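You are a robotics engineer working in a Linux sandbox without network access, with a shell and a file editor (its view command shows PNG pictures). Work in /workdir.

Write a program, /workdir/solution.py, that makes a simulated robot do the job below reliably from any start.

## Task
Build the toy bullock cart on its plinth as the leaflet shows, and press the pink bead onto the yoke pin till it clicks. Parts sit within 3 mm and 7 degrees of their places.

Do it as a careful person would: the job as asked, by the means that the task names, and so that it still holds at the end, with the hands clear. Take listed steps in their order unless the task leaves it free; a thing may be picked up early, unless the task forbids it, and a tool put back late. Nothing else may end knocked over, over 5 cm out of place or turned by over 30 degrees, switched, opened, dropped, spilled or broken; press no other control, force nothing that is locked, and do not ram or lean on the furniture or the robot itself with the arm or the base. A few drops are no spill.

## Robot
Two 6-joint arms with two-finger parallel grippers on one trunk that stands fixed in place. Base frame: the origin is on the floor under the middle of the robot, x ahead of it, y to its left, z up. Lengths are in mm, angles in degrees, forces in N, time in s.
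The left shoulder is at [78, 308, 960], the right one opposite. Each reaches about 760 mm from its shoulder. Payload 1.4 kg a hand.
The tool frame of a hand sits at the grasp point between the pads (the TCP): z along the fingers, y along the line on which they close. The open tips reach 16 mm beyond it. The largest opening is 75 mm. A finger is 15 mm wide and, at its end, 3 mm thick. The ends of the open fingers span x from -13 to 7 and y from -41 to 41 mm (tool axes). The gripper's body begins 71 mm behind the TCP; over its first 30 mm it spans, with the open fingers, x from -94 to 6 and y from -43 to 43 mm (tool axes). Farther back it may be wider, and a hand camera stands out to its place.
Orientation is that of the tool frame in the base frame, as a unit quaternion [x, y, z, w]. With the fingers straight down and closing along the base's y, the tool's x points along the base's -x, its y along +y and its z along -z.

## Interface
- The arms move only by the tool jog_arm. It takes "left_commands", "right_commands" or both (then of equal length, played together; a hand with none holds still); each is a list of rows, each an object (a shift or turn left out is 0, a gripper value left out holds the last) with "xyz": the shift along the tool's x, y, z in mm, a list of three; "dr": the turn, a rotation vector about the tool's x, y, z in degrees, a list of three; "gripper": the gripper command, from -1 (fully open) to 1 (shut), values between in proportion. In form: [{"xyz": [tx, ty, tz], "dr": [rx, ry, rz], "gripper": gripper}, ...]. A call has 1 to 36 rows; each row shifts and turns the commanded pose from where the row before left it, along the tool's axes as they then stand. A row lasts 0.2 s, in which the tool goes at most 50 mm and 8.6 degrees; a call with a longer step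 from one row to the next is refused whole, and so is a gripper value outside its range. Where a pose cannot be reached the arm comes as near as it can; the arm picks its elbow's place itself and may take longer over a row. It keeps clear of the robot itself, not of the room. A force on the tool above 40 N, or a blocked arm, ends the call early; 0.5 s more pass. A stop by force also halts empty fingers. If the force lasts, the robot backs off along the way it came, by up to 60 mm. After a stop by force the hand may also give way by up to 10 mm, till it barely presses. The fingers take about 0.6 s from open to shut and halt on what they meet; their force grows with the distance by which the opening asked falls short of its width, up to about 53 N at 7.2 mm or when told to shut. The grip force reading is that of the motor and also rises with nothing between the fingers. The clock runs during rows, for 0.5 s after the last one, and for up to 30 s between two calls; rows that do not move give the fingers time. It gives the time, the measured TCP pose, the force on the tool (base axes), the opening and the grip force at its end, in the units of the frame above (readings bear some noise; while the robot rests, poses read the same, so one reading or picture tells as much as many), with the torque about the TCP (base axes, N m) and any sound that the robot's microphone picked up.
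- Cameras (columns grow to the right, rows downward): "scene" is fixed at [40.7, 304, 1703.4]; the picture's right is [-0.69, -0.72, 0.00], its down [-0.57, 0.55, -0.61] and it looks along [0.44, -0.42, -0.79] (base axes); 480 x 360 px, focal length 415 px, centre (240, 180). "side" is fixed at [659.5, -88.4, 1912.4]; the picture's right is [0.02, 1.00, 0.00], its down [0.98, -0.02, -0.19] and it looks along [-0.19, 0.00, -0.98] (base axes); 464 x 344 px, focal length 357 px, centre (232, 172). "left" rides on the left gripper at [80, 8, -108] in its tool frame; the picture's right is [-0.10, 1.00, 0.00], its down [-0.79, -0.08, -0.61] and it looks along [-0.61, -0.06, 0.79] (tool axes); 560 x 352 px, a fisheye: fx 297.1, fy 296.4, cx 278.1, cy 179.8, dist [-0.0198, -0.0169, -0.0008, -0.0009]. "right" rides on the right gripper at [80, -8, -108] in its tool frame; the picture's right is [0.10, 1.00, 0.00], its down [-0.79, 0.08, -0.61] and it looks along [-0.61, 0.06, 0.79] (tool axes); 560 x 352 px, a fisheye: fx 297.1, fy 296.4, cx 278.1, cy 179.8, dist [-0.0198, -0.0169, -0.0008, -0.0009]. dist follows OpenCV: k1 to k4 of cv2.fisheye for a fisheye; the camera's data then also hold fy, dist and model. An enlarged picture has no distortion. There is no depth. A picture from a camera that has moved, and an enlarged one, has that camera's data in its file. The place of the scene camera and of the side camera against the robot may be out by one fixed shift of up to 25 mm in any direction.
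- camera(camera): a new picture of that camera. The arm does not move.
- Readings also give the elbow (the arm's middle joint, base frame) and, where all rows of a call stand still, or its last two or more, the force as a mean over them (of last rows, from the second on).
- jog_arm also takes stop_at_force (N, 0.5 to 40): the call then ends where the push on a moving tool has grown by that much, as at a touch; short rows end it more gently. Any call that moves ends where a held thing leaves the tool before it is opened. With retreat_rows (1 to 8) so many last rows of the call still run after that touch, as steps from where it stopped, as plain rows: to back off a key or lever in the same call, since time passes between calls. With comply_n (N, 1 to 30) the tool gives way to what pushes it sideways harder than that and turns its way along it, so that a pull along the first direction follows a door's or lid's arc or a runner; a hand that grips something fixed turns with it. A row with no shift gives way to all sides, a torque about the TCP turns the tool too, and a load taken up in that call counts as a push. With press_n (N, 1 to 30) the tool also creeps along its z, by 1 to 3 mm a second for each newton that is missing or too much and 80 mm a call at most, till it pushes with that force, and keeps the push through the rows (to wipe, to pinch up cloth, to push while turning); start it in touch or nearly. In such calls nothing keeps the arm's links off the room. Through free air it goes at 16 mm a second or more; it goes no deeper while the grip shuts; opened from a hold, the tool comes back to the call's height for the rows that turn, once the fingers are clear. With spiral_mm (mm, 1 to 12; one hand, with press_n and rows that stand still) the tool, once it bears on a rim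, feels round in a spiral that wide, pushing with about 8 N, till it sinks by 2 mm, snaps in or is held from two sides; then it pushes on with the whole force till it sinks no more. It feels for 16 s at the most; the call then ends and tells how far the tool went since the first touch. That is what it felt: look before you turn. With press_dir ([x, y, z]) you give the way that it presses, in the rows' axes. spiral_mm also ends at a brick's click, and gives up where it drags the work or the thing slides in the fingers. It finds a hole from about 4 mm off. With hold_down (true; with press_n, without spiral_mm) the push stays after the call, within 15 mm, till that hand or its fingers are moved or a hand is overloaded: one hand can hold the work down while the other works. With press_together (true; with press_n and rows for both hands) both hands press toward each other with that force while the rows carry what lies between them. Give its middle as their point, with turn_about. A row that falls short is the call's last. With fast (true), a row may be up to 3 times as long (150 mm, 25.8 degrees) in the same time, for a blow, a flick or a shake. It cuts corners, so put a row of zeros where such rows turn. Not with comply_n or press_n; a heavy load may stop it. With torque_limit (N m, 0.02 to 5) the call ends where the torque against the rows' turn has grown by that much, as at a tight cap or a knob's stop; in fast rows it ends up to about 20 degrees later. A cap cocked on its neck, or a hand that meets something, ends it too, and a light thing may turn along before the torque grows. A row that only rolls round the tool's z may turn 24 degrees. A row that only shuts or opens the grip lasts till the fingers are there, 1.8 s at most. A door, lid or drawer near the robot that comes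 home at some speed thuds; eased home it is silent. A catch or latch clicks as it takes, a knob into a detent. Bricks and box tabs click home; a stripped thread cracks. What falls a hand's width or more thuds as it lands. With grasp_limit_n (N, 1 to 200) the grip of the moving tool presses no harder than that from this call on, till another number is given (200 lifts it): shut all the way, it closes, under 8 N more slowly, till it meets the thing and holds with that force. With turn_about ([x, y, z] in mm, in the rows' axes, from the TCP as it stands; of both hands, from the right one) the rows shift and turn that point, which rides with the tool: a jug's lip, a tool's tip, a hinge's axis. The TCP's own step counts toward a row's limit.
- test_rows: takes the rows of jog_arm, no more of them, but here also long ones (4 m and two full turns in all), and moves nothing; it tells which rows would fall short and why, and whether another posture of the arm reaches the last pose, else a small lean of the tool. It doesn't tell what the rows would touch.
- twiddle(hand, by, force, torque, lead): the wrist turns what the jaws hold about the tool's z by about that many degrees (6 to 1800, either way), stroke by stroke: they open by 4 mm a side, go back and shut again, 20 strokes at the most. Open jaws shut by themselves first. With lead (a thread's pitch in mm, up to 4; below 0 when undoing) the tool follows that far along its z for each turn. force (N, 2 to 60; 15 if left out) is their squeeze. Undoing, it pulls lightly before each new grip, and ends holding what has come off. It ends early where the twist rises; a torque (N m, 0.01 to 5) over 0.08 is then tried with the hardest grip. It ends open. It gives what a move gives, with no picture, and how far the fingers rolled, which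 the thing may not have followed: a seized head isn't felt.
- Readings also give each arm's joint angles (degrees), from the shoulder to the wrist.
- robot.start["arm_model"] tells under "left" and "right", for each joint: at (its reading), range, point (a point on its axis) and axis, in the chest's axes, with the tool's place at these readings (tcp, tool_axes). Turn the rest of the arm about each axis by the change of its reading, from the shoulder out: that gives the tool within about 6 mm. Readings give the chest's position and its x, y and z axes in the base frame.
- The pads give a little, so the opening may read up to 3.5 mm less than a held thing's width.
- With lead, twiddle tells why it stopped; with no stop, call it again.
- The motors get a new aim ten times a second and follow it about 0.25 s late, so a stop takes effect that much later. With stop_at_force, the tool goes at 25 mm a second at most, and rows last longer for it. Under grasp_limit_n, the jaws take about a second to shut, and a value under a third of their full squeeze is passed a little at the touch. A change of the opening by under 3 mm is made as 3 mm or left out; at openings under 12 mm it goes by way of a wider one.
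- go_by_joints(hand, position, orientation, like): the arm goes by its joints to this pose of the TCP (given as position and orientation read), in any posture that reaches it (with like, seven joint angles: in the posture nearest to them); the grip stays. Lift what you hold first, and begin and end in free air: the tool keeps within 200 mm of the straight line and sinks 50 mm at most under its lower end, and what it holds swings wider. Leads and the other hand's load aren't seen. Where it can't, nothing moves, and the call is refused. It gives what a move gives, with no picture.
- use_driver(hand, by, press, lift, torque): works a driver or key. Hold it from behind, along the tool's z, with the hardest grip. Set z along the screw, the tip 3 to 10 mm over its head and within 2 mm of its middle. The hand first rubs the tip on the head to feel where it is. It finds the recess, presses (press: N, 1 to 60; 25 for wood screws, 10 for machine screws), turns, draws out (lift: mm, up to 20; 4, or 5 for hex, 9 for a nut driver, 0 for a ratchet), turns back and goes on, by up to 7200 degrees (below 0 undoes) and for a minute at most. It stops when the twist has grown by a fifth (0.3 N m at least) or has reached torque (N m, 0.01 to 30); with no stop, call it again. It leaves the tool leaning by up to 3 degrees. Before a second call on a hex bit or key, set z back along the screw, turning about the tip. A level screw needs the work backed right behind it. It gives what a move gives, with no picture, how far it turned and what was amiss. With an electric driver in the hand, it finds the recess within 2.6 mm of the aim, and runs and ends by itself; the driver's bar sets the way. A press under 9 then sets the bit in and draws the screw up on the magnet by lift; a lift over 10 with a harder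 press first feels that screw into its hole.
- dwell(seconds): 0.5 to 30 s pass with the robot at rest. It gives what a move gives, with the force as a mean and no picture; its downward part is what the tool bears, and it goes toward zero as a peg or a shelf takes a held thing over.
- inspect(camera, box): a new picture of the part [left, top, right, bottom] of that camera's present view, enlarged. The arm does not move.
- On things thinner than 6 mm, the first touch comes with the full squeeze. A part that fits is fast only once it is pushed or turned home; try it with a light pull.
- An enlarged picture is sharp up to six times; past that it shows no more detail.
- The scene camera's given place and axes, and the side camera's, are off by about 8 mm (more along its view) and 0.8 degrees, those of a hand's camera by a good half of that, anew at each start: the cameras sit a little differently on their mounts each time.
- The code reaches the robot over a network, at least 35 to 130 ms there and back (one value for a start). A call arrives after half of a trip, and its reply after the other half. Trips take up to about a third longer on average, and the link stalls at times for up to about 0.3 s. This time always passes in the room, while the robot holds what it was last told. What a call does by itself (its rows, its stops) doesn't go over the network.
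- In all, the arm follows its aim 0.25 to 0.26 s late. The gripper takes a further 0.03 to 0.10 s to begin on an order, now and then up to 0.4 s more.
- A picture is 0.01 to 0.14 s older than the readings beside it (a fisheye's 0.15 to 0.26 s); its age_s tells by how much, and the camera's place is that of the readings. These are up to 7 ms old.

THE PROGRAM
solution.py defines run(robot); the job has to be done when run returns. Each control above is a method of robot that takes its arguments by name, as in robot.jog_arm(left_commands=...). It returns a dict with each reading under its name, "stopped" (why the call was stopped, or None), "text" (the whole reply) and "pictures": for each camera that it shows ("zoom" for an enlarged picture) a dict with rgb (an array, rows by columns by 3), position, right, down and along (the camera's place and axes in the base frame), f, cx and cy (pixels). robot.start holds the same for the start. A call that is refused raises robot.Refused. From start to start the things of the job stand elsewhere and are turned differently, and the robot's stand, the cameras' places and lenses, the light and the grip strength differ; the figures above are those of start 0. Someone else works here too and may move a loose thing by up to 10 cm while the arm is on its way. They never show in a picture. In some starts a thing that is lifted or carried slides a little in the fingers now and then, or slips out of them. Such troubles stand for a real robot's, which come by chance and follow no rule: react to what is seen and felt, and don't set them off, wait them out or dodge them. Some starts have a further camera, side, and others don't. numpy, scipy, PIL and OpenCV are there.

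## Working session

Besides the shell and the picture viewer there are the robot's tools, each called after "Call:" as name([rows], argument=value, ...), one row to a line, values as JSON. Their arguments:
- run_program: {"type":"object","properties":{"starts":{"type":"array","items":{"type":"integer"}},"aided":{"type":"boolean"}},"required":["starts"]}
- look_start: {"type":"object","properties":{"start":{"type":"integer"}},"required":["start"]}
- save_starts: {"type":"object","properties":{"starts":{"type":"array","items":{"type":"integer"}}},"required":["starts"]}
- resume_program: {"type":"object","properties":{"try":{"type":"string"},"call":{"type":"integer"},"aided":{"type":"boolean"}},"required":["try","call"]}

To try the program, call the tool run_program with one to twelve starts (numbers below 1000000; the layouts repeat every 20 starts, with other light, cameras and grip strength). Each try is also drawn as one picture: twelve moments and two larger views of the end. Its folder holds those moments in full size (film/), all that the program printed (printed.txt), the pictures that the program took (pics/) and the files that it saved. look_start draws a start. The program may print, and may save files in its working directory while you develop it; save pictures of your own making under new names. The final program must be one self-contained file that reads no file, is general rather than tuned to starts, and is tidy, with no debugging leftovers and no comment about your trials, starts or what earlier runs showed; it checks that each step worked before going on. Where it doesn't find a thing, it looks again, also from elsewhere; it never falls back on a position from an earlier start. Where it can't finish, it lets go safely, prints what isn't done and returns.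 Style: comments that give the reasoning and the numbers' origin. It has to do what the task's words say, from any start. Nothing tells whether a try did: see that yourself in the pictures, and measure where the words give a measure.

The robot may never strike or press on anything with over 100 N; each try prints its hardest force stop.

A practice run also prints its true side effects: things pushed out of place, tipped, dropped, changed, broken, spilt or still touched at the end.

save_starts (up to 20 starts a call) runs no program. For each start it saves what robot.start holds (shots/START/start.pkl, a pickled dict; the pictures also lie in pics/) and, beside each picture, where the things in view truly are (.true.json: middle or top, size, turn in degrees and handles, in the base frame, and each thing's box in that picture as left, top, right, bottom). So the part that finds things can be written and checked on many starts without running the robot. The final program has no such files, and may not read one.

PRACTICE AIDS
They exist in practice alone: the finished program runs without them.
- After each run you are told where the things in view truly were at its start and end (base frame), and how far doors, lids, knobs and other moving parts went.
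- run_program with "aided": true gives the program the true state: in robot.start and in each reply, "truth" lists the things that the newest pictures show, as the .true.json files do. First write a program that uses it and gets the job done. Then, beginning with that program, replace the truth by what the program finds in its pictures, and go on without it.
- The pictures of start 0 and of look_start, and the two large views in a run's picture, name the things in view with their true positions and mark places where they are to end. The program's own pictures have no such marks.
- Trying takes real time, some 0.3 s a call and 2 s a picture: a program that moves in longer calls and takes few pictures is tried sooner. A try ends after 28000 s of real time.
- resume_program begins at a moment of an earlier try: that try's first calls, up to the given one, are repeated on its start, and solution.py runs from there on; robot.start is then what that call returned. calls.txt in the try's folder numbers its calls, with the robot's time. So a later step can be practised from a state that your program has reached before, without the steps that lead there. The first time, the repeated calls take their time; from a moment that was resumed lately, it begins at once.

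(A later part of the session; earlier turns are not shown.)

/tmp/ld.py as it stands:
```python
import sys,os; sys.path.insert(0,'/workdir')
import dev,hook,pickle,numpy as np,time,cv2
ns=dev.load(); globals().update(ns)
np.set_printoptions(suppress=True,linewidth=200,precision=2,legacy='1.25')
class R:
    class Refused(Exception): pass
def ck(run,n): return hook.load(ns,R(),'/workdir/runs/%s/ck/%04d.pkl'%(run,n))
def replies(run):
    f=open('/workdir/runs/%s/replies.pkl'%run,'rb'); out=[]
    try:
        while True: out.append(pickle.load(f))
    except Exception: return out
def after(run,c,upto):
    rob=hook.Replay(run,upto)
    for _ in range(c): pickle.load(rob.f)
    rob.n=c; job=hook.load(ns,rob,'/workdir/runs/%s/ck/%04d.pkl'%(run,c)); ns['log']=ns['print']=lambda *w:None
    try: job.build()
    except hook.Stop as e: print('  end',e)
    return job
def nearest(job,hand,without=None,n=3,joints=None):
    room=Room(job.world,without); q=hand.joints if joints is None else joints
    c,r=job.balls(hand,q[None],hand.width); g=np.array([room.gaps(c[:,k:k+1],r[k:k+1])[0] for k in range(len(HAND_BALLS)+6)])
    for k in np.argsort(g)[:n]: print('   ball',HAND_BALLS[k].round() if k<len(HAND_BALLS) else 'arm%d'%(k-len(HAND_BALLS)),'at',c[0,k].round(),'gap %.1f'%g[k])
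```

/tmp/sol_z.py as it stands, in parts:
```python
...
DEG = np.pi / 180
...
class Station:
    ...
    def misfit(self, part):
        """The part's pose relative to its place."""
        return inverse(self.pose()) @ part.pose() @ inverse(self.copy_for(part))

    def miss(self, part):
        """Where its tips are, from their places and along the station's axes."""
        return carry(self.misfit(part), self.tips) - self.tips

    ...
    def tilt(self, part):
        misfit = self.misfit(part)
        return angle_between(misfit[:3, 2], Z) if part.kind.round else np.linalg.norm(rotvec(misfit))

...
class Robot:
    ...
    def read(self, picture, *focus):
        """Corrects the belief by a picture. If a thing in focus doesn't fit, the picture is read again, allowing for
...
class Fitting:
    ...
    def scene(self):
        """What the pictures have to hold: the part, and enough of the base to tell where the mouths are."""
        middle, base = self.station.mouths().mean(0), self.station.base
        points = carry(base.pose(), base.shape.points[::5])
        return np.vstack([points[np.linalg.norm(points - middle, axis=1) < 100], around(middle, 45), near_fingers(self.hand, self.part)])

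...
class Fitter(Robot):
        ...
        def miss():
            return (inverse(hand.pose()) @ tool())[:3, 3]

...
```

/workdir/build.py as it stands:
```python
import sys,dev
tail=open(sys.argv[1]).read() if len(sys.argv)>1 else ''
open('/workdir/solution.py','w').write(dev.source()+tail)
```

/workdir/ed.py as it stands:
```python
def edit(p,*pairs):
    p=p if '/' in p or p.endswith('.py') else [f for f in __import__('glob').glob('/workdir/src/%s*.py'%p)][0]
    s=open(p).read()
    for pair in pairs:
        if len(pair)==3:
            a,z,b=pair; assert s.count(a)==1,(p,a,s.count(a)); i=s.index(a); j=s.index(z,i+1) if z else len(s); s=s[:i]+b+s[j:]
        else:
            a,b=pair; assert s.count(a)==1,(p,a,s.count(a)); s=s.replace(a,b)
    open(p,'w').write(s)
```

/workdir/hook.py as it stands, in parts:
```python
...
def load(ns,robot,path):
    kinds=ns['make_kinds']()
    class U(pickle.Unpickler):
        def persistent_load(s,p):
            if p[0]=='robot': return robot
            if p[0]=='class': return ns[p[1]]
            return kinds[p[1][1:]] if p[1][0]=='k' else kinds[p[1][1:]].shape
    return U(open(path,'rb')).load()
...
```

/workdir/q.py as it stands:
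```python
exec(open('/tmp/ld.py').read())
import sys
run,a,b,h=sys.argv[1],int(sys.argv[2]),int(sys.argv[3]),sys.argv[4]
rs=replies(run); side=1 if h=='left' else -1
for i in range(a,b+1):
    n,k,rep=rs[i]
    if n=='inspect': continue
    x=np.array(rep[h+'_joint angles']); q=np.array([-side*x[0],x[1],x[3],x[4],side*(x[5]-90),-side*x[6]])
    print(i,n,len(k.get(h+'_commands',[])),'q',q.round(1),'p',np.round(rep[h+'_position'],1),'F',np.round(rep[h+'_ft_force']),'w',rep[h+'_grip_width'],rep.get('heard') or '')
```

```bash
cd /workdir && cat > /tmp/w2.py <<'E'
exec(open('/tmp/ld.py').read())
import glob
for run in sys.argv[1:]:
    cs=sorted(int(f[-8:-4]) for f in glob.glob('/workdir/runs/%s/ck/*.pkl'%run))
    print(run)
    for c in cs:
        try: job=ck(run,c)
        except Exception as e: print(c,e); break
        ws=[(st,job.fitted.get(st)) for st in dict(job.steps)['wheel']]
        if any(w for _,w in ws): print('  ',c,len(job.fitted),[ (st.miss(w)[0].round(1).tolist(), round(st.misfit(w)[2,3],1), round(st.tilt(w)/DEG,1)) for st,w in ws if w])
E
python /tmp/w2.py 034_start70 032_start59 034_start61 2>&1 | cut -c1-150
```

```text
034_start70
   255 4 [([-0.5, -0.3, 1.3], 1.3, 0.2)]
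   298 5 [([-0.4, -0.1, 0.8], 0.8, 0.3), ([0.2, -0.4, 0.8], 0.8, 0.2)]
   333 6 [([-0.4, -0.1, 0.9], 0.9, 0.1), ([0.5, -0.3, 0.7], 0.7, 0.3)]
   384 6 [([-0.1, 0.1, 0.4], 0.4, 0.7), ([0.3, 0.1, 0.7], 0.7, 1.1)]
   442 7 [([-0.3, -0.0, 0.8], 0.8, 0.2), ([0.5, -0.1, 0.8], 0.8, 0.1)]
   510 8 [([-0.4, 0.2, 0.8], 0.8, 0.3), ([0.3, -0.6, 0.8], 0.8, 0.6)]
   548 9 [([-0.6, 0.2, 0.8], 0.8, 0.4), ([0.5, -0.3, 0.4], 0.4, 0.3)]
   584 10 [([-0.7, 0.0, 0.5], 0.5, 0.1), ([0.8, -0.1, 0.4], 0.4, 0.4)]
   616 11 [([-0.5, 0.2, 0.7], 0.7, 0.1), ([0.5, -0.3, 0.5], 0.5, 0.2)]
   655 12 [([-0.4, 0.0, 0.6], 0.6, 0.6), ([-0.1, -0.2, 0.0], 0.0, 0.9)]
   682 13 [([-0.7, -0.0, 0.6], 0.6, 0.3), ([0.6, -0.6, 0.8], 0.8, 0.4)]
   710 14 [([-0.5, 0.1, 0.7], 0.7, 0.3), ([0.5, -0.3, 0.5], 0.5, 0.1)]
   737 15 [([-0.4, -0.1, 0.8], 0.8, 0.4), ([0.7, -0.4, 0.5], 0.5, 0.1)]
   798 16 [([-0.3, 0.1, 0.4], 0.4, 0.6), ([-0.0, -0.1, -0.4], -0.4, 1.3)]
   829 17 [([-0.6, 0.1, 0.5], 0.5, 0.3), ([0.5, -0.2, 0.6], 0.6, 0.2)]
   869 17 [([0.0, 0.0, 0.6], 0.6, 0.3), ([0.3, -0.2, 0.5], 0.5, 0.1)]
   921 17 [([-0.2, 0.1, -0.1], -0.1, 0.6), ([0.3, -0.1, 0.3], 0.3, 1.2)]
   985 17 [([-0.0, -0.1, 0.7], 0.7, 0.5), ([0.4, 0.1, 0.4], 0.4, 0.2)]
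   1002 17 [([-0.0, -0.0, 1.2], 1.2, 0.0), ([0.0, 0.3, 0.7], 0.7, 0.1)]
   1050 18 [([0.0, -0.0, 1.2], 1.2, 0.0), ([0.2, -0.5, 1.1], 1.1, 0.5)]
   1093 19 [([-0.0, -0.0, 1.0], 1.0, 0.0), ([0.0, 0.0, 0.5], 0.5, 0.0)]
032_start59
   376 4 [([-0.4, 0.3, 0.7], 0.7, 0.1)]
   421 5 [([-0.4, 0.1, 0.9], 0.9, 0.1), ([0.2, 0.1, 1.0], 1.0, 0.5)]
   475 6 [([-0.2, 0.2, 0.2], 0.2, 0.1), ([0.6, -0.0, 1.0], 1.0, 0.2)]
   518 7 [([-0.1, 0.1, 0.6], 0.6, 0.3), ([0.7, -0.1, 0.7], 0.7, 0.3)]
   569 8 [([-0.5, 0.3, 0.5], 0.5, 0.4), ([0.4, 0.1, 0.9], 0.9, 0.2)]
   614 9 [([-0.6, 0.2, 0.4], 0.4, 0.1), ([0.4, -0.1, 1.2], 1.2, 0.1)]
   649 10 [([-0.8, 0.1, 0.5], 0.5, 0.4), ([0.6, -0.1, 1.5], 1.5, 0.2)]
   705 11 [([-0.4, 0.1, 0.6], 0.6, 0.0), ([0.6, -0.1, 1.3], 1.3, 0.1)]
   737 12 [([-0.5, 0.1, 1.0], 1.0, 0.1), ([0.8, -0.1, 1.4], 1.4, 0.2)]
   763 13 [([-0.3, -0.1, 0.9], 0.9, 0.2), ([0.5, 0.1, 1.1], 1.1, 0.2)]
   825 14 [([-0.5, 0.2, 0.5], 0.5, 0.2), ([1.4, 1.2, 1.5], 1.5, 0.4)]
   866 15 [([-0.4, 0.0, 0.8], 0.8, 0.2), ([0.6, -0.3, 1.2], 1.2, 0.2)]
   912 16 [([-0.4, -0.0, 0.9], 0.9, 0.2), ([0.6, -0.2, 0.5], 0.5, 0.2)]
   973 17 [([-0.3, -0.2, 1.0], 1.0, 0.3), ([0.5, -0.5, 0.1], 0.1, 0.6)]
   1060 17 [([-0.0, 0.0, 1.0], 1.0, 0.0), ([-0.0, -0.0, 0.1], 0.1, 0.0)]
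   1088 18 [([-0.0, 0.0, 0.9], 0.9, 0.0), ([-0.0, -0.0, 0.1], 0.1, 0.0)]
   1146 19 [([-0.0, 0.0, 0.9], 0.9, 0.0), ([-0.0, -0.0, 0.1], 0.1, 0.0)]
034_start61
   217 4 [([0.7, -0.0, 1.6], 1.6, 0.2)]
   271 5 [([-0.3, 0.2, 0.7], 0.7, 0.4), ([0.7, -0.0, 0.9], 0.9, 0.1)]
   292 5 [([0.1, -0.0, -0.4], -0.4, 0.9), ([0.1, -0.2, 1.4], 1.4, 0.1)]
   306 5 [([-0.4, -1.0, 1.7], 1.7, 0.7), ([-0.2, -1.3, 1.1], 1.1, 1.0)]
   331 5 [([-0.2, -0.2, 1.5], 1.5, 1.5), ([0.1, -0.3, 1.1], 1.1, 0.4)]
   392 6 [([-0.6, 0.0, 0.6], 0.6, 0.2), ([0.7, -0.2, 1.0], 1.0, 0.3)]
   408 6 [([-0.4, 0.0, 1.0], 1.0, 0.1), ([0.0, -0.1, 0.9], 0.9, 0.4)]
   427 6 [([-0.1, 0.0, 0.9], 0.9, 0.0), ([-0.0, -0.3, 0.9], 0.9, 0.3)]
   456 6 [([-0.3, -0.2, 0.9], 0.9, 0.1), ([-0.0, 0.0, 0.7], 0.7, 0.0)]
   472 6 [([-0.5, 0.1, 0.5], 0.5, 0.3), ([0.2, 0.3, 0.9], 0.9, 1.2)]
   499 6 [([-0.5, 0.2, 0.7], 0.7, 0.5), ([0.1, 0.1, 0.7], 0.7, 0.8)]
   513 6 [([-0.5, 0.2, 0.7], 0.7, 0.5), ([0.2, 0.1, 0.7], 0.7, 0.8)]
   556 7 [([-0.2, 0.2, 0.2], 0.2, 0.3), ([0.4, -0.2, 1.2], 1.2, 0.3)]
   625 8 [([-1.1, 0.2, 0.6], 0.6, 1.0), ([0.6, -0.1, 3.4], 3.4, 0.2)]
   665 9 [([-0.4, -1.5, -0.2], -0.2, 5.7), ([0.6, 0.0, 3.1], 3.1, 0.5)]
   718 10 [([-0.1, 0.0, 0.1], 0.1, 0.6), ([0.1, -0.5, 2.9], 2.9, 0.2)]
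   761 11 [([-0.2, 0.6, 0.5], 0.5, 0.1), ([-0.0, 0.3, 3.0], 3.0, 0.2)]
   801 12 [([-0.4, 0.3, 0.4], 0.4, 3.1), ([0.2, -0.3, 3.5], 3.5, 0.1)]
   845 13 [([0.4, -0.4, 0.6], 0.6, 3.0), ([0.8, 0.1, 3.4], 3.4, 0.3)]
   886 14 [([-0.4, -0.4, 0.6], 0.6, 1.4), ([0.2, -0.2, 3.5], 3.5, 0.2)]
   930 15 [([0.1, -0.4, -0.1], -0.1, 5.7), ([0.8, 0.0, 3.4], 3.4, 0.2)]
   991 16 [([0.0, 0.0, 0.4], 0.4, 0.0), ([0.1, -0.2, 3.5], 3.5, 0.2)]
   1042 16 [([-0.9, 2.0, 0.5], 0.5, 2.0), ([0.7, -0.2, 3.2], 3.2, 0.4)]
   1101 16 [([0.0, -0.0, 0.5], 0.5, 0.0), ([0.6, -0.1, 3.2], 3.2, 0.2)]
   1148 16 [([-0.9, 1.9, 0.5], 0.5, 2.8), ([0.7, -0.3, 3.2], 3.2, 0.1)]
   1208 16 [([-0.8, 1.5, 0.5], 0.5, 2.3), ([0.7, -0.4, 3.2], 3.2, 0.1)]
   1271 16 [([-0.6, 0.6, 1.1], 1.1, 2.2), ([0.6, -0.1, 3.1], 3.1, 0.4)]
   1289 16 [([-0.1, 0.1, -0.1], -0.1, 0.5), ([0.3, -0.2, 3.3], 3.3, 0.2)]
   1327 16 [([-0.1, 0.1, -0.1], -0.1, 0.5), ([0.3, -0.2, 3.3], 3.3, 0.2)]
   1343 16 [([0.0, 0.0, 0.3], 0.3, 0.0), ([0.6, -0.2, 3.3], 3.3, 0.1)]
   1416 17 [([-0.0, -0.3, 0.0], 0.0, 2.9), ([0.7, -0.2, 3.2], 3.2, 0.4)]
```

```bash
cd /workdir && diff src_034/g_plan.py src/g_plan.py | head -60; diff src_034/i_job.py src/i_job.py | head -90
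```

```text
92c92,93
<         self.points = np.vstack([np.zeros((1, 3))] + [carry(thing.pose(), thing.shape.points) for thing in things])
---
>         points = np.vstack([np.eye(3)] + [carry(thing.pose(), thing.shape.points) for thing in things])
>         normals = np.vstack([-np.eye(3)] + [thing.shape.normals @ thing.pose()[:3, :3].T for thing in things])
94,95c95,101
<         self.trees = [cKDTree(self.points[np.unique(self.points // size @ (1, 1e4, 1e8), return_index=True)[1]], balanced_tree=False)
<                       for size in (1, 3, 8)]
---
>         shares = [np.unique(points // size @ (1, 1e4, 1e8), return_index=True)[1] for size in (1, 3, 8)]
>         self.trees, self.normals = [cKDTree(points[share], balanced_tree=False) for share in shares], normals[shares[0]]
> 
>     def within(self, points):
>         """Whether points near a surface lie under it."""
>         nearest = self.trees[0].query(points, 3)[1]
>         return np.all(dot(points[:, None] - self.trees[0].data[nearest], self.normals[nearest]) < 0, 1)
102c108,111
<             distances = self.trees[size].query(centres[clear][:, these], distance_upper_bound=radii[these].max() + far)[0]
---
>             points = centres[clear][:, these]
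>             distances = self.trees[size].query(points, distance_upper_bound=radii[these].max() + far)[0]
>             near = (distances < 4) & (size == 0)        # a fingertip's ball is small enough to vanish in a batten
>             distances[near] *= 1 - 2 * self.within(points[near])
130c139
<         costs[:, these] += self.crowding(tools[these], openings[these], station.lift(), **options)
---
>         costs[:, these] += self.crowding(shift(station.drop * Z) @ tools[these], openings[these], station.lift(), **options)
156c165,166
<     follow the lane of another station. Upright tells how much it matters that the tool is."""
---
>     follow the lane of another station. Upright tells how much it matters that the tool is, drop how far the part may
>     be left to slide by itself."""
158c168
<     def __init__(self, base, local, depth=0.0, tips=None, play=0.4, lane=None, upright=1):
---
>     def __init__(self, base, local, depth=0.0, tips=None, play=0.4, lane=None, upright=1, drop=0.0):
160c170
<         self.tips = np.array([-depth * Z] if tips is None else tips, float)
---
>         self.tips, self.drop = np.array([-depth * Z] if tips is None else tips, float), drop
199c209
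<         return abs(self.miss(part)[:, 2]).max() < 2.3 and self.aside(part) < 2.2 + self.play and self.tilt(part) < 6 * DEG
---
>         return abs(self.miss(part)[:, 2]).max() < 1.9 + self.play and self.aside(part) < 2.2 + self.play and self.tilt(part) < 6 * DEG
136,137c136,137
<         else:       # by one joint, so that the others keep their aim
<             hand.go([hand.led_on(self.tips(), way, max(7 - gap, 4))], 0.2, free=False)
---
>         else:
>             hand.back_off(self.tips(), way, max(7 - gap, 4))
360c360
<                 hand.go([hand.led_on(tips, way, 6)], 0.2, free=False)
---
>                 hand.back_off(tips, way, 6)
375a376,397
>     def lift(self, hand):
>         """A light part comes up by 28 mm at least of the 35 asked. If a turned one that stands doesn't, its peg sticks
>         in the tray; twisted to and fro, it then creeps out under a light pull."""
>         part, start = hand.held, hand.pose()
>         axis, upright = part.pose()[:3, 3], part.kind.round and part.pose()[2, 2] > 0.97
>         hand.slide(shift(35 * Z) @ start, pace=0.3, free=False)
>         if upright and (hand.pose() - start)[2, 3] < 26:
>             path = []
>             for side in (1, -1):
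>                 joints = hand.joints_for(shift(axis + 27 * Z) @ turn(Z, side * np.arange(0, 65, 8) * DEG) @ shift(-axis) @ start)
>                 gaps = Room(self.world, part).gaps(*self.balls(hand, np.nan_to_num(joints), hand.width))
>                 joints = list(joints[np.logical_and.accumulate(np.isfinite(hand.strain(joints)) & (gaps > 8))])
>                 path += joints + joints[-2::-1]
>             for _ in range(22 * (len(path) > 4)):
>                 hand.go(path, free=False)
>                 log('   twisted', len(path), round((hand.pose() - start)[2, 3], 1), hand.width)
>                 if (hand.pose() - start)[2, 3] > 21:
>                     break
>             part.loosen(4, 1.5)
>             for tray in self.world.left_tray, self.world.right_tray:
>                 tray.jolt(2)
> 
426c448
<                 hand.slide(shift(35 * Z) @ hand.pose(), pace=0.3, free=False)
---
>                 self.lift(hand)
472c494
<             ('yoke', [Station(bed, shift(YOKE_X, 0, POLE_TOP) @ turn(Z, 90 * DEG), 16.6, pair(20))]),
---
>             ('yoke', [Station(bed, shift(YOKE_X, 0, POLE_TOP) @ turn(Z, 90 * DEG), 16.6, pair(20), drop=2.5)]),
479c501
<     HELD_BY = {'bed': 'wheel', 'wheel': 'linchpin', 'yellow stake': 'rail', 'red stake': 'rail', 'yoke': 'bead'}
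---
>     HELD_BY = {'bed': 'wheel', 'yellow stake': 'rail', 'red stake': 'rail', 'yoke': 'bead'}
```

```bash
cd /workdir && python - <<'E'
from ed import edit
edit('i',
("""    # While the second of each pair is in its place, the first can't have left its own.
    HELD_BY = {'bed': 'wheel', 'yellow stake'""","""    # While the second of each pair is in its place on that side of the cart, the first can't have left its own.
    HELD_BY = {'bed': 'wheel', 'wheel': 'linchpin', 'yellow stake'"""),
("""        firm = {part.name for station, part in self.fitted.items() if station not in unsure}
        amiss = {station: part for station, part in unsure.items() if misses[part] > 1 and self.HELD_BY.get(part.name) not in firm}
""","""        firm = {(part.name, side) for station, part in self.fitted.items() if station not in unsure
                for side in (0, np.sign(station.local[1, 3]))}
        amiss = {station: part for station, part in unsure.items()
                 if misses[part] > 1 and (self.HELD_BY.get(part.name), np.sign(station.local[1, 3])) not in firm}
"""))
E
cp -r src src_035; python build.py x4.py; cat x4.py; python - <<'E'
exec(open('/tmp/ld.py').read())
job=ck('034_start70',1093)
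for n,ss in job.steps: print(n,[float(np.sign(s.local[1,3])) for s in ss])
E
```

```text
def experiment(job):
    import os, json, sys
    start = os.getcwd().split('start')[-1]
    plan = json.load(open('/workdir/plan.json'))
    plan = plan.get(start, plan.get('all', {}))
    if 'only' in plan:
        if not job.plinth_ready:
            try:
                job.place_plinth()
            except Trouble as trouble:
                log('TROUBLE', trouble); job.free_hands(False); job.place_plinth()
        steps = {name: stations for name, stations in leaflet_steps(job.world)}
        old = dict(job.steps)
        job.steps = [(name, old.get(name, steps[name])[:count]) for name, count in plan['only']]
    job.PATIENCE = plan.get('patience', 7)
    while True:
        try:
            job.build()
            return job.stand_clear()
        except Trouble:
            name = job.next_step()[0]
            log('TROUBLE', 'giving up on', name)
            if name in ('plinth', 'bed', 'check') or not plan.get('skip'):
                raise
            job.hands[0].robot.limit = 4400
            job.steps = [step for step in job.steps if step[0] != name]
            job.free_hands(True)


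def run(robot):
    import sys; sys.path.insert(0,'/workdir'); import hook
    hook.main(globals(),robot)
bullock [1.0, -1.0]
bed [0.0]
wheel [1.0, -1.0]
linchpin [1.0, -1.0]
driver [0.0]
churn [0.0]
yellow stake [1.0, -1.0]
red stake [1.0, -1.0, 1.0, -1.0]
rail [1.0, -1.0]
yoke [0.0]
bead [0.0]
```

Call:
run_program(starts=[81,63])

```text
start 81: the program ran to its end; ended at 1713 s after 902 calls; force stops 1, the hardest at 40 N; side effects: none; picture: runs/035_start81/film.png
truly, at the start (base frame, mm): cart plinth middle [547.0, -51.0, 777.0], turned -168.0 degrees; brass linchpin middle [442.0, 191.0, 761.0], turned -16.0 degrees; cart side rail middle [550.0, -269.0, 768.0], turned -85.0 degrees; cart wheel middle [492.0, 226.0, 785.0], turned -86.0 degrees; cart wheel middle [484.0, 351.0, 785.0], turned -86.0 degrees; brass linchpin middle [537.0, 113.0, 755.0], turned -44.0 degrees; cart side rail middle [595.0, -265.0, 768.0], turned -85.0 degrees; red cart stake middle [446.0, -286.0, 777.0], turned 95.0 degrees; wooden bullock middle [702.0, -401.0, 798.0], turned -39.0 degrees; yellow cart stake middle [442.0, -236.0, 777.0], turned 95.0 degrees; red cart stake middle [450.0, -336.0, 777.0], turned 95.0 degrees; red cart stake middle [491.0, -232.0, 777.0], turned 95.0 degrees; cart bed middle [603.0, 296.0, 782.0], turned -86.0 degrees; yellow cart stake middle [500.0, -331.0, 777.0], turned 95.0 degrees; red cart stake middle [496.0, -282.0, 777.0], turned 95.0 degrees; toy milk churn middle [349.0, -358.0, 752.0], turned 55.0 degrees
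truly, at the end (base frame, mm): cart plinth middle [415.0, -64.0, 777.0], turned -85.0 degrees; brass linchpin middle [395.0, 192.0, 760.0], turned -11.0 degrees; cart side rail middle [386.0, 6.0, 860.0], turned -85.0 degrees; cart wheel middle [449.0, 11.0, 798.0], turned 95.0 degrees; cart wheel middle [367.0, 4.0, 798.0], turned 95.0 degrees; brass linchpin middle [467.0, 14.0, 808.0], turned -69.0 degrees; cart side rail middle [430.0, 10.0, 860.0], turned -85.0 degrees; red cart stake middle [382.0, 49.0, 837.0], turned -38.0 degrees; wooden bullock middle [460.0, -140.0, 792.0], turned -84.0 degrees; yellow cart stake middle [386.0, 6.0, 837.0], turned -42.0 degrees; red cart stake middle [434.0, -34.0, 837.0], turned 98.0 degrees; red cart stake middle [390.0, -38.0, 837.0], turned 109.0 degrees; cart bed middle [413.0, -49.0, 812.0], turned -85.0 degrees; yellow cart stake middle [431.0, 10.0, 837.0], turned 66.0 degrees; red cart stake middle [427.0, 54.0, 837.0], turned 66.0 degrees; toy milk churn middle [406.0, 30.0, 835.0], turned -39.0 degrees
282 the linchpin slipped out of the left hand
298 the linchpin slipped out of the left hand
316 the linchpin slipped out of the left hand
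360 the linchpin does not sit right
379 the linchpin slipped out of the left hand
395 the linchpin slipped out of the left hand
407 the linchpin is not between the fingers
425 the linchpin slipped out of the left hand
437 the linchpin slipped out of the left hand
437 giving up on linchpin
DONE fitted 18 calls 902 t 1713

start 63: the program ran to its end; ended at 1482 s after 824 calls; force stops 0; side effects: none; picture: runs/035_start63/film.png
truly, at the start (base frame, mm): cart plinth middle [536.0, -126.0, 777.0], turned 179.0 degrees; brass linchpin middle [503.0, 370.0, 755.0], turned -48.0 degrees; cart side rail middle [503.0, -316.0, 768.0], turned -91.0 degrees; cart wheel middle [495.0, 156.0, 785.0], turned -90.0 degrees; cart wheel middle [495.0, 281.0, 785.0], turned -90.0 degrees; brass linchpin middle [469.0, 56.0, 755.0], turned -153.0 degrees; cart side rail middle [548.0, -317.0, 768.0], turned -91.0 degrees; red cart stake middle [398.0, -323.0, 777.0], turned 89.0 degrees; wooden bullock middle [642.0, -453.0, 798.0], turned -12.0 degrees; yellow cart stake middle [398.0, -273.0, 777.0], turned 89.0 degrees; red cart stake middle [397.0, -373.0, 777.0], turned 89.0 degrees; red cart stake middle [448.0, -273.0, 777.0], turned 89.0 degrees; cart bed middle [610.0, 218.0, 782.0], turned -90.0 degrees; yellow cart stake middle [447.0, -373.0, 777.0], turned 89.0 degrees; red cart stake middle [448.0, -323.0, 777.0], turned 89.0 degrees; toy milk churn middle [695.0, -544.0, 768.0], turned 173.0 degrees
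truly, at the end (base frame, mm): cart plinth middle [463.0, -94.0, 777.0], turned -50.0 degrees; brass linchpin middle [371.0, -75.0, 808.0], turned 41.0 degrees; cart side rail middle [399.0, -52.0, 860.0], turned 129.0 degrees; cart wheel middle [449.0, -12.0, 799.0], turned 129.0 degrees; cart wheel middle [385.0, -64.0, 798.0], turned 129.0 degrees; brass linchpin middle [464.0, -1.0, 808.0], turned 144.0 degrees; cart side rail middle [434.0, -24.0, 860.0], turned 129.0 degrees; red cart stake middle [372.0, -18.0, 837.0], turned -20.0 degrees; wooden bullock middle [542.0, -130.0, 792.0], turned -50.0 degrees; yellow cart stake middle [434.0, -24.0, 837.0], turned 127.0 degrees; red cart stake middle [427.0, -86.0, 837.0], turned 146.0 degrees; red cart stake middle [462.0, -58.0, 837.0], turned 128.0 degrees; cart bed middle [453.0, -82.0, 812.0], turned -51.0 degrees; yellow cart stake middle [399.0, -52.0, 837.0], turned 143.0 degrees; red cart stake middle [407.0, 10.0, 837.0], turned -48.0 degrees; toy milk churn middle [403.0, -21.0, 835.0], turned 146.0 degrees
380 the linchpin seems to have left its place
461 the linchpin seems to have left its place
606 the linchpin seems to have left its place
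DONE fitted 19 calls 824 t 1482
```

```bash
cd /workdir; awk -F'[][ ]' '$2>=262 && $2<=440' runs/035_start81/log.txt | grep -v "trim\| led " | cut -c1-230 | head -150
```

```text
[262 490/718]     look left j0 bed 0.65 wheel 0.82
[262 490/718]    miss [[-0.0, 0.29, 1.36]] was [[1.9, 0.5, 1.3]] [-0.4  0.9 -1.5] sd [0.42 0.66 0.23]
[263 490/720]     look right j0 bed 0.63 wheel 0.74
[263 490/720]    miss [[-0.17, 0.59, 1.47]] was [[-0.0, 0.3, 1.4]] [-0.3  1.1 -1.7] sd [0.27 0.37 0.17]
[263 490/720]    lane [[-0.4, -0.3, 1.1], [-0.3, -0.4, 1.1]] tilt 0.2
[263 490/720]    lane [[-0.4, -0.3, 1.1], [-0.3, -0.4, 1.1]] tilt 0.2
[264 493/722]    slid [[-0.36, 0.71, 1.37]] lane [[-0.6, -0.2, 1.0], [-0.4, -0.4, 1.0]] lag [-0.5 -1.5  1.3 -0.9 -0.  -0.5]
[265 493/724]     look left j0 bed 0.67 wheel 0.82
[265 493/724]    miss [[-0.0, 0.28, 1.06]] was [[1.1, -0.0, 1.4]] [-0.1  1.  -1.5] sd [0.42 0.66 0.23]
[266 493/726]     look right j0 bed 0.65 wheel 0.74
[266 493/726]    miss [[-0.1, 0.52, 1.26]] was [[-0.0, 0.3, 1.1]] [-0.   1.2 -1.8] sd [0.27 0.37 0.17]
[269 498/730]     look left j0 bed 0.69 wheel 0.81
[269 498/730]    miss [[-0.29, -0.03, 0.84]] was [[-0.0, 0.0, 1.3]] [-0.3 -0.2 -1.8] sd [ 5.1  10.62  0.6 ]
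[270 498/732]     look right j0 bed 0.67 wheel 0.74
[270 498/732]    miss [[-0.42, 0.37, 0.75]] was [[-0.3, -0.0, 0.8]] [ 0.1 -0.1 -0.7] sd [0.85 1.67 0.41]
[270 498/732] CHECKPOINT 270 5
[270 498/733]    tightness [0.3]
[270 498/733] pick linchpin left cost 2.6 direct w 11.8 at [454. 196. 779.] z [-0.04  0.01 -1.  ] grasp [ 1. -0. 20.] q [-16.  49.  80.  50.   2.  -7.]
[270 498/733]    opening 11.999999999999996 [ 0.07 -0.25 -0.33 -0.4 ]
[272 504/736]     look left j0 linch 0.81
[274 506/738]     look left j0 linch 0.81
[277 510/741]     look left j0 linch 0.80
[278 511/742]   grasp error [-0.7  0.3  0.2] [0.8 0.1 1.3]
[279 513/742]   width 11.2
[282 518/747] TROUBLE the linchpin slipped out of the left hand
[286 525/755]     look right j0 bed 0.73 wheel 0.76 wheel 0.76 plint 0.63 bullo 0.78 bullo 0.78
[286 525/755] CHECKPOINT 286 5
[288 528/759]     look left j0 
[288 528/760]     find linchpin True (array([442., 197., 760.]), array([-0.01,  0.  ,  1.  ])) ['335 0.79 63', '359 0.65 31']
[288 528/760]    tightness [0.7]
[288 528/760] pick linchpin left cost 5.7 direct w 11.8 at [444. 200. 778.] z [-0.22 -0.21 -0.95] grasp [ 3.  3. 22.] q [ -7.  56.  75.  61. -12. -45.]
[288 528/760]    opening 11.999999999999996 [0.37 0.29 0.22 0.15]
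[290 532/763]     look left j0 linch 0.83
[292 534/766]     look left j0 linch 0.80
[294 538/767]   grasp error [-0.5 -0.2  0. ] [-1.  -1.6  1.6]
[295 539/768]   width 10.2
[298 544/772] TROUBLE the linchpin slipped out of the left hand
[302 550/778]     look right j0 bed 0.72 wheel 0.76 wheel 0.76 plint 0.69 bullo 0.76 bullo 0.78
[302 550/778]    unsure bed 0.72 [[0.2, 0.1, -2.4], [0.2, 0.2, -2.2]] 0
[304 554/783]     look left j0 bed 0.72 plint 0.84
[304 554/783] CHECKPOINT 304 5
[306 558/787]     look left j0 
[306 558/788]     find linchpin True (array([432., 196., 760.]), array([ 0.01, -0.02,  1.  ])) ['373 0.81 79', '349 0.68 48']
[306 558/788]    tightness [1.0]
[306 558/788] pick linchpin left cost 7.6 direct w 11.8 at [431. 202. 777.] z [ 0.08 -0.47 -0.88] grasp [-3.  6. 21.] q [  1.  37. 120.  17. -28. -96.]
[306 558/789]    opening 11.999999999999996 [0.78 0.7  0.63 0.55]
[308 562/791]     look left j0 linch 0.83
[310 565/794]     look left j0 linch 0.84
[312 568/795]   grasp error [ 1.7 -2.2 -1.7] [ 1.2 -1.8  0.7]
[313 569/796]   width 10.2
[316 578/803] TROUBLE the linchpin slipped out of the left hand
[320 584/809]     look right j0 bed 0.73 wheel 0.76 wheel 0.76 plint 0.69 bullo 0.76 bullo 0.78
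[320 584/809] CHECKPOINT 320 5
[320 584/810]    tightness [0.0]
[320 584/810] pick linchpin left cost 4.2 direct w 11.8 at [545. 121. 771.] z [-0.05 -0.32 -0.95] grasp [ 1.  3. 20.] q [-12.  61.  67.  47. -16. -95.]
[320 584/810]    opening 11.999999999999996 [ 0.07 -0.48 -0.68 -0.76]
[322 587/813]     look left j0 linch 0.83
[324 590/815]     look left j0 linch 0.71
[326 593/816]   grasp error [ 1.4 -0.8  0.8] [ 0.  -0.8  1.6]
[327 594/817]   width 10.2
[328 596/819] fit linchpin at [474.  19. 802.] z [-0.14 -0.29 -0.95] q [-26.  55.  62.  61. -15. -90.]
[328 596/819]    rooms [ 8.  11.6 18.4 20. ] [0.5 0.6 0.9 1.3]
[331 603/826]     look left j0 bed 0.75 linch 0.75
[331 603/826]    miss [[4.03, -4.65, 55.98]] was [[4.6, -3.0, 59.8]] [-3.2  1.1 -0.5] sd [0.65 0.6  1.67]
[332 609/831]    views 37 [(8.8, [0.24, 0.89, -0.39]), (8.8, [0.46, 0.8, -0.39]), (8.9, [0.65, 0.65, -0.39])] took [ 0.24  0.89 -0.39]
[333 609/833]     look right j1 bed 0.59 linch 0.67
[333 609/833]    miss [[5.11, -4.65, 56.49]] was [[4.0, -4.7, 56.4]] [-2.4  1.2 -0.4] sd [1.45 0.6  0.54]
[337 615/839]     look left j0 bed 0.76 linch 0.64
[337 615/839]    miss [[-0.05, 1.85, 20.8]] was [[1.0, 1.6, 18.1]] [ 0.4  1.8 -0.2] sd [0.44 0.31 0.48]
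[338 615/841]     look right j1 bed 0.56 linch 0.71
[338 615/841]    miss [[0.39, 1.35, 17.72]] was [[-0.0, 1.8, 20.8]] [1.1 4.7 0.1] sd [1.33 0.56 0.61]
[339 623/848]    views 40 [(9.4, [0.83, 0.0, -0.56]), (9.5, [0.8, 0.22, -0.56]), (9.9, [0.71, 0.0, -0.7])] took [ 0.83  0.   -0.56]
[340 623/849]     look right j0 bed 0.59 plint 0.25 linch 0.73
[340 623/849]    miss [[-1.24, 1.8, 17.11]] was [[-0.2, 2.0, 18.2]] [2.4 7.8 0.2] sd [0.31 0.52 0.36]
[343 627/854]     look left j1 bed 0.73 linch 0.64
[343 627/854]    miss [[-1.93, 1.72, 23.41]] was [[0.4, 0.6, 18.2]] [ 4.1  2.6 -0. ] sd [0.7  0.78 1.14]
[344 627/856]     look right j1 bed 0.58 linch 0.82
[344 627/856]    miss [[1.09, -0.27, 19.81]] was [[-1.9, 1.7, 23.4]] [-2.1 -5.7 -0.4] sd [0.33 1.46 0.92]
[348 634/862]     look left j0 bed 0.73 linch 0.66
[348 634/862]    miss [[-1.07, 4.39, 19.5]] was [[0.5, 3.9, 21.5]] [ 0.8 -0.9 -0.8] sd [0.31 0.41 0.41]
[349 634/863]     look right j0 bed 0.58 linch 0.82
[349 634/863]    miss [[-0.85, 4.43, 19.79]] was [[-1.1, 4.4, 19.5]] [ 0.6 -1.9 -0.8] sd [0.24 0.43 0.27]
[354 642/869]    stabbed [[0.15, -1.07, -0.4]] lag [ 0.1  1.5 -0.1 -0.9 -0.   0.1]
[355 642/871]     look left j0 bed 0.68 linch 0.67
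[355 642/871]    miss [[-0.09, 0.18, -0.26]] was [[0.2, -1.1, -0.4]] [ 1.2 -1.3 -0.7] sd [0.47 0.48 0.87]
[356 642/873]     look right j0 bed 0.65 linch 0.76
[356 642/873]    miss [[-0.2, 0.37, 0.24]] was [[-0.1, 0.2, -0.3]] [ 1.9 -2.  -0.6] sd [0.38 0.52 0.44]
[359 646/877]     look left j0 bed 0.74 linch 0.78
[359 646/877]    miss [[0.15, 0.79, 0.57]] was [[-0.0, 0.0, 0.1]] [ 2.9 -2.1 -0.6] sd [4.54 5.47 1.84]
[360 646/879]     look right j1 bed 0.64 linch 0.78
[360 646/879]    miss [[0.68, 0.77, 0.11]] was [[0.1, 0.8, 0.6]] [ 3.9 -4.7 -0.6] sd [4.81 6.29 2.53]
[360 646/879] TROUBLE the linchpin does not sit right
[365 661/889]     look right j0 bed 0.72 wheel 0.75 wheel 0.73 plint 0.66 bullo 0.77 bullo 0.69
[365 661/889] CHECKPOINT 365 5
[367 668/896]     look left j0 
[367 668/896]     find linchpin True (array([475.,  19., 808.]), array([0.  , 0.07, 1.  ])) ['289 0.78 54', '272 0.78 53']
[367 668/896] CHECKPOINT 367 6
[369 673/900]     look left j0 
[369 673/901]     find linchpin True (array([427., 199., 760.]), array([ 0.01, -0.02,  1.  ])) ['367 0.80 76', '348 0.68 46']
[369 673/904]    tightness [0.4]
[369 673/904] pick linchpin left cost 9.3 direct w 11.8 at [427. 200. 779.] z [-0.02 -0.08 -1.  ] grasp [ 0.  1. 22.] q [ -9.  36. 109.  34.  -4. -87.]
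[369 673/904]    opening 11.999999999999996 [ 0.06 -0.15 -0.23 -0.31]
[372 685/911]     look left j0 linch 0.84
[374 688/913]     look left j0 linch 0.78
[375 689/914]   grasp error [1.  0.7 0.9] [-0.  -0.   1.1]
[376 691/915]   width 10.5
[379 696/919] TROUBLE the linchpin slipped out of the left hand
[383 703/926]     look left j0 bed 0.77 wheel 0.79 wheel 0.77 plint 0.81 bullo 0.79 bullo 0.76 linch 0.81
[383 703/926] CHECKPOINT 383 6
[385 708/931]     look left j0 
[385 708/931]     find linchpin True (array([420., 200., 759.]), array([ 0.01, -0.02,  1.  ])) ['363 0.82 85', '372 0.66 41']
[385 708/934]    tightness [0.5]
[385 708/934] pick linchpin left cost 12.2 direct w 11.8 at [420. 201. 778.] z [-0.02 -0.08 -1.  ] grasp [ 0.  1. 22.] q [ -9.  32. 115.  30.  -4. -91.]
[385 708/934]    opening 11.999999999999996 [ 0.06 -0.05 -0.12 -0.2 ]
[387 714/938]     look left j0 linch 0.80
[389 716/940]     look left j0 linch 0.79
[391 719/941]   grasp error [-0.1 -1.6 -2.7] [ 0.8 -0.6  0.4]
[392 721/942]   width 10.5
[395 729/948] TROUBLE the linchpin slipped out of the left hand
[399 737/957]     look left j0 bed 0.76 wheel 0.77 wheel 0.78 plint 0.78 bullo 0.79 bullo 0.78 linch 0.82
[399 737/957] CHECKPOINT 399 6
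[401 742/961]     look left j0 
[401 742/962]     find linchpin True (array([414., 198., 759.]), array([ 0.02, -0.03,  1.  ])) ['340 0.82 77', '327 0.75 64']
[401 742/965]    tightness [1.7]
[401 742/965] pick linchpin right cost 11.2 direct w 11.8 at [409. 190. 775.] z [ 0.4   0.55 -0.74] grasp [-5. -8. 19.] q [54. 58. 73.  7.  1.  3.]
[401 742/965]    opening 11.999999999999996 [1.52 1.47 1.43 1.38]
[405 760/979]     look right j0 linch 0.71
[407 763/982]     look right j0 linch 0.73
[407 763/982] TROUBLE the linchpin is not between the fingers
[411 779/994]     look left j0 bed 0.81 wheel 0.72 wheel 0.78 plint 0.83 bullo 0.79 bullo 0.78 linch 0.82
[411 779/994] CHECKPOINT 411 6
[413 784/998]     look left j0 
[413 784/999]     find linchpin True (array([416., 198., 760.]), array([ 0.01, -0.03,  1.  ])) ['378 0.83 85', '392 0.83 84']
[413 784/1002]    tightness [1.3]
[413 784/1002] pick linchpin left cost 11.4 direct w 11.8 at [413. 206. 775.] z [ 0.22 -0.61 -0.76] grasp [-2.  9. 19.] q [ -6.  26. 129.   5. -35.  61.]
[413 784/1002]    opening 11.999999999999996 [1.14 1.06 0.98 0.91]
[415 790/1006]     look left j0 linch 0.77
[417 792/1009]     look left j0 linch 0.77
[421 797/1012]     look left j0 linch 0.74
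[421 797/1012]   grasp error [-0.5  0.4  0.5] [-0.9  0.2  0. ]
[422 799/1013]   width 10.2
[423 801/1015] fit linchpin at [357.   6. 802.] z [ 0.24 -0.64 -0.73] q [-41.  19. 126.  -3. -17.  25.]
[423 801/1015]    rooms [ 7.3 11.3 18.1 20. ] [0. 0. 0. 0.]
[425 803/1017] TROUBLE the linchpin slipped out of the left hand
[427 807/1022]     look left j0 bed 0.74 wheel 0.76 wheel 0.77 plint 0.79 bullo 0.77 bullo 0.79 linch 0.79
[427 807/1022] CHECKPOINT 427 6
[429 811/1026]     look left j0 
[429 811/1027]     find linchpin True (array([403., 198., 760.]), array([0.01, 0.  , 1.  ])) ['290 0.83 70']
[429 811/1030]    tightness [0.6]
[429 811/1030] pick linchpin left cost 12.5 direct w 11.8 at [401. 195. 778.] z [ 0.17  0.25 -0.95] grasp [-2. -4. 22.] q [-35.  32. 121.  24.  20.  92.]
```

View /workdir/runs/035_start63/film.png

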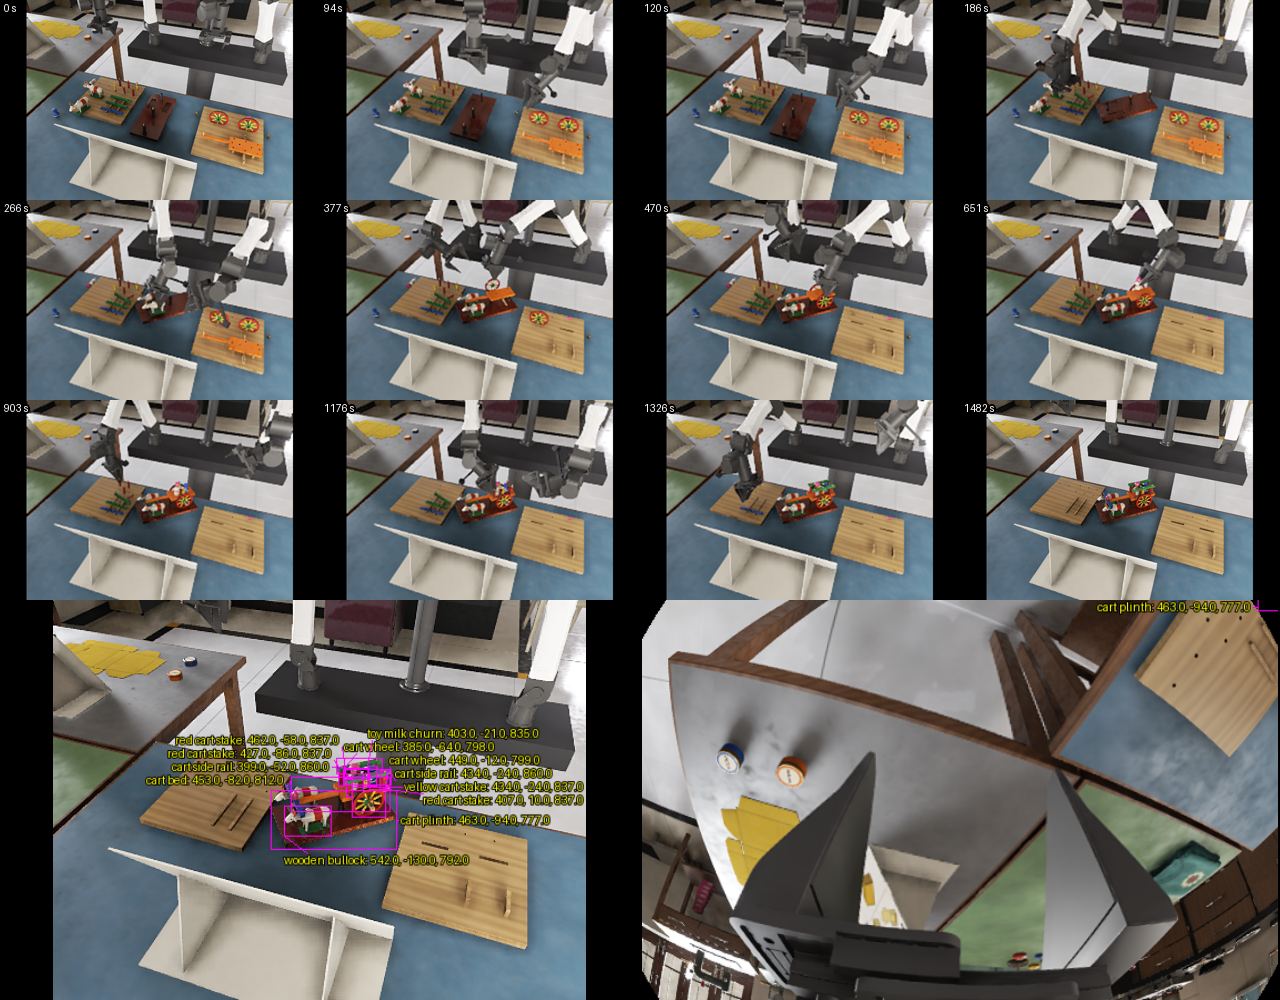

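```bash
cd /workdir && python q.py 035_start81 278 283 left; python q.py 035_start81 313 317 left;  python q.py 035_start81 392 396 left; python q.py 035_start81 421 426 left; sed -n 279,284p runs/035_start81/calls.txt | cut -c1-250; python - <<'E'
import json,glob
for s in range(20):
    f=glob.glob(f'/workdir/shots/{s}/pics/*scene.true.json')[0]
    print(s,[(t['centre'],t['tilt']) for t in json.load(open(f))['things'] if 'linch' in t['name']])
E
```

```text
278 jog_arm 4 q [-16.4  50.2  80.   51.6   2.1  -7.1] p [441.8 188.2 778.3] F [ 0. -0. -0.] w 38.1 
279 jog_arm 3 q [-16.4  50.2  80.   51.5   2.1  -8. ] p [441.7 187.4 777.8] F [-2.  0.  0.] w 11.2 
280 jog_arm 6 q [-16.4  48.1  78.2  55.8   2.   -8.3] p [440.7 187.5 800.9] F [-2. -3. -7.] w 11.2 
281 jog_arm 36 q [-10.5  41.9  88.1  51.4  -0.5 -62.8] p [443.  187.5 806. ] F [ 2. -1.  0.] w 0.0 
282 dwell 0 q [-10.6  41.9  88.   51.4  -0.5 -63.2] p [442.7 187.1 805.9] F [-1.  0.  1.] w 0.0 
283 jog_arm 3 q [-10.7  41.9  88.   51.5  -0.5 -63.2] p [442.5 186.7 805.9] F [-1.  0.  1.] w 13.0 
313 jog_arm 3 q [  2.2  37.5 120.4  16.4 -30.1 -96.1] p [417.3 192.4 770.6] F [ 2. -0. -0.] w 10.2 
314 jog_arm 6 q [  2.2  32.  120.2  23.4 -28.2 -95.8] p [411.5 196.2 796.5] F [ 0. -0. -7.] w 10.5 
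315 jog_arm 25 q [  0.5  45.8  94.8  49.4 -27.4 -65.4] p [418.5 190.8 795.8] F [-0. -1.  0.] w 0.0 
316 dwell 0 q [  0.5  45.8  94.8  49.4 -27.4 -65.4] p [418.5 190.7 795.8] F [-1.  0. -1.] w 0.0 
317 jog_arm 3 q [  0.5  45.8  94.8  49.5 -27.4 -65.4] p [418.5 190.7 795.8] F [-1. -0.  0.] w 13.0 
392 jog_arm 3 q [ -8.4  33.4 112.3  32.6  -4.9 -90.5] p [408.  190.2 775.7] F [3. 0. 1.] w 10.5 
393 jog_arm 6 q [ -8.3  30.1 111.1  39.7  -4.1 -90.5] p [397.6 194.4 798.3] F [ 0.  0. -7.] w 10.5 
394 jog_arm 28 q [-13.2  40.6  91.4  51.9  -1.1 -37.5] p [406.2 187.9 804.1] F [ 0. -0.  0.] w 0.0 
395 dwell 0 q [-13.2  40.6  91.4  51.9  -1.1 -37.5] p [406.2 187.9 804.2] F [-0.  0.  0.] w 0.0 
396 jog_arm 3 q [-13.2  40.6  91.4  51.9  -1.1 -37.5] p [406.3 188.1 804.2] F [ 0. -0. -1.] w 13.0 
422 jog_arm 3 q [ -6.2  26.  128.8   5.1 -34.8  61.7] p [406.2 199.1 775.5] F [ 1. -1.  0.] w 10.2 
423 jog_arm 7 q [ -6.2  20.5 127.2  15.2 -32.9  61.8] p [395.1 205.6 801.8] F [-0.  0. -7.] w 10.5 
424 jog_arm 10 q [-11.9  16.5 125.3  14.8 -33.1  57.1] p [404.2 166.5 834. ] F [ 0.  1. -2.] w 0.0 
425 dwell 0 q [-11.8  16.5 125.4  14.8 -33.   56.8] p [403.8 166.8 833.3] F [ 0. -0. -0.] w 0.0 
426 jog_arm 7 q [-45.3  25.7  92.8  35.1  -8.9  66.6] p [402.  -25.  906.9] F [-4.  4. -1.] w 74.7 
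279 512.6 s jog_arm
280 514.4 s jog_arm
281 517.1 s jog_arm
282 518.2 s dwell
283 519.7 s jog_arm
284 521.7 s jog_arm
0 [([542.0, 373.0, 755.0], 2), ([416.0, 55.0, 755.0], 2)]
1 [([442.0, 191.0, 761.0], 5), ([537.0, 113.0, 755.0], 2)]
2 [([386.0, 473.0, 755.0], 2), ([490.0, 464.0, 755.0], 2)]
3 [([503.0, 370.0, 755.0], 2), ([469.0, 56.0, 755.0], 2)]
4 [([421.0, 424.0, 746.0], 90), ([377.0, 110.0, 746.0], 90)]
5 [([529.0, 416.0, 755.0], 2), ([445.0, 373.0, 755.0], 2)]
6 [([396.0, 226.0, 755.0], 2), ([529.0, 372.0, 746.0], 90)]
7 [([385.0, 380.0, 760.0], 0), ([505.0, 472.0, 755.0], 2)]
8 [([358.0, 173.0, 755.0], 2), ([335.0, 407.0, 746.0], 90)]
9 [([481.0, 214.0, 755.0], 2), ([462.0, 517.0, 755.0], 2)]
10 [([409.0, 205.0, 755.0], 2), ([373.0, 522.0, 755.0], 2)]
11 [([525.0, 80.0, 746.0], 90), ([428.0, 372.0, 760.0], 3)]
12 [([348.0, 467.0, 755.0], 2), ([304.0, 470.0, 755.0], 2)]
13 [([484.0, 464.0, 755.0], 2), ([423.0, 474.0, 755.0], 2)]
14 [([382.0, 327.0, 746.0], 90), ([405.0, 470.0, 755.0], 2)]
15 [([492.0, 206.0, 755.0], 2), ([481.0, 547.0, 746.0], 90)]
16 [([339.0, 393.0, 760.0], 0), ([325.0, 159.0, 755.0], 2)]
17 [([299.0, 282.0, 755.0], 0), ([309.0, 163.0, 755.0], 2)]
18 [([501.0, 539.0, 746.0], 90), ([402.0, 362.0, 760.0], 2)]
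19 [([397.0, 335.0, 755.0], 2), ([404.0, 422.0, 755.0], 2)]
```

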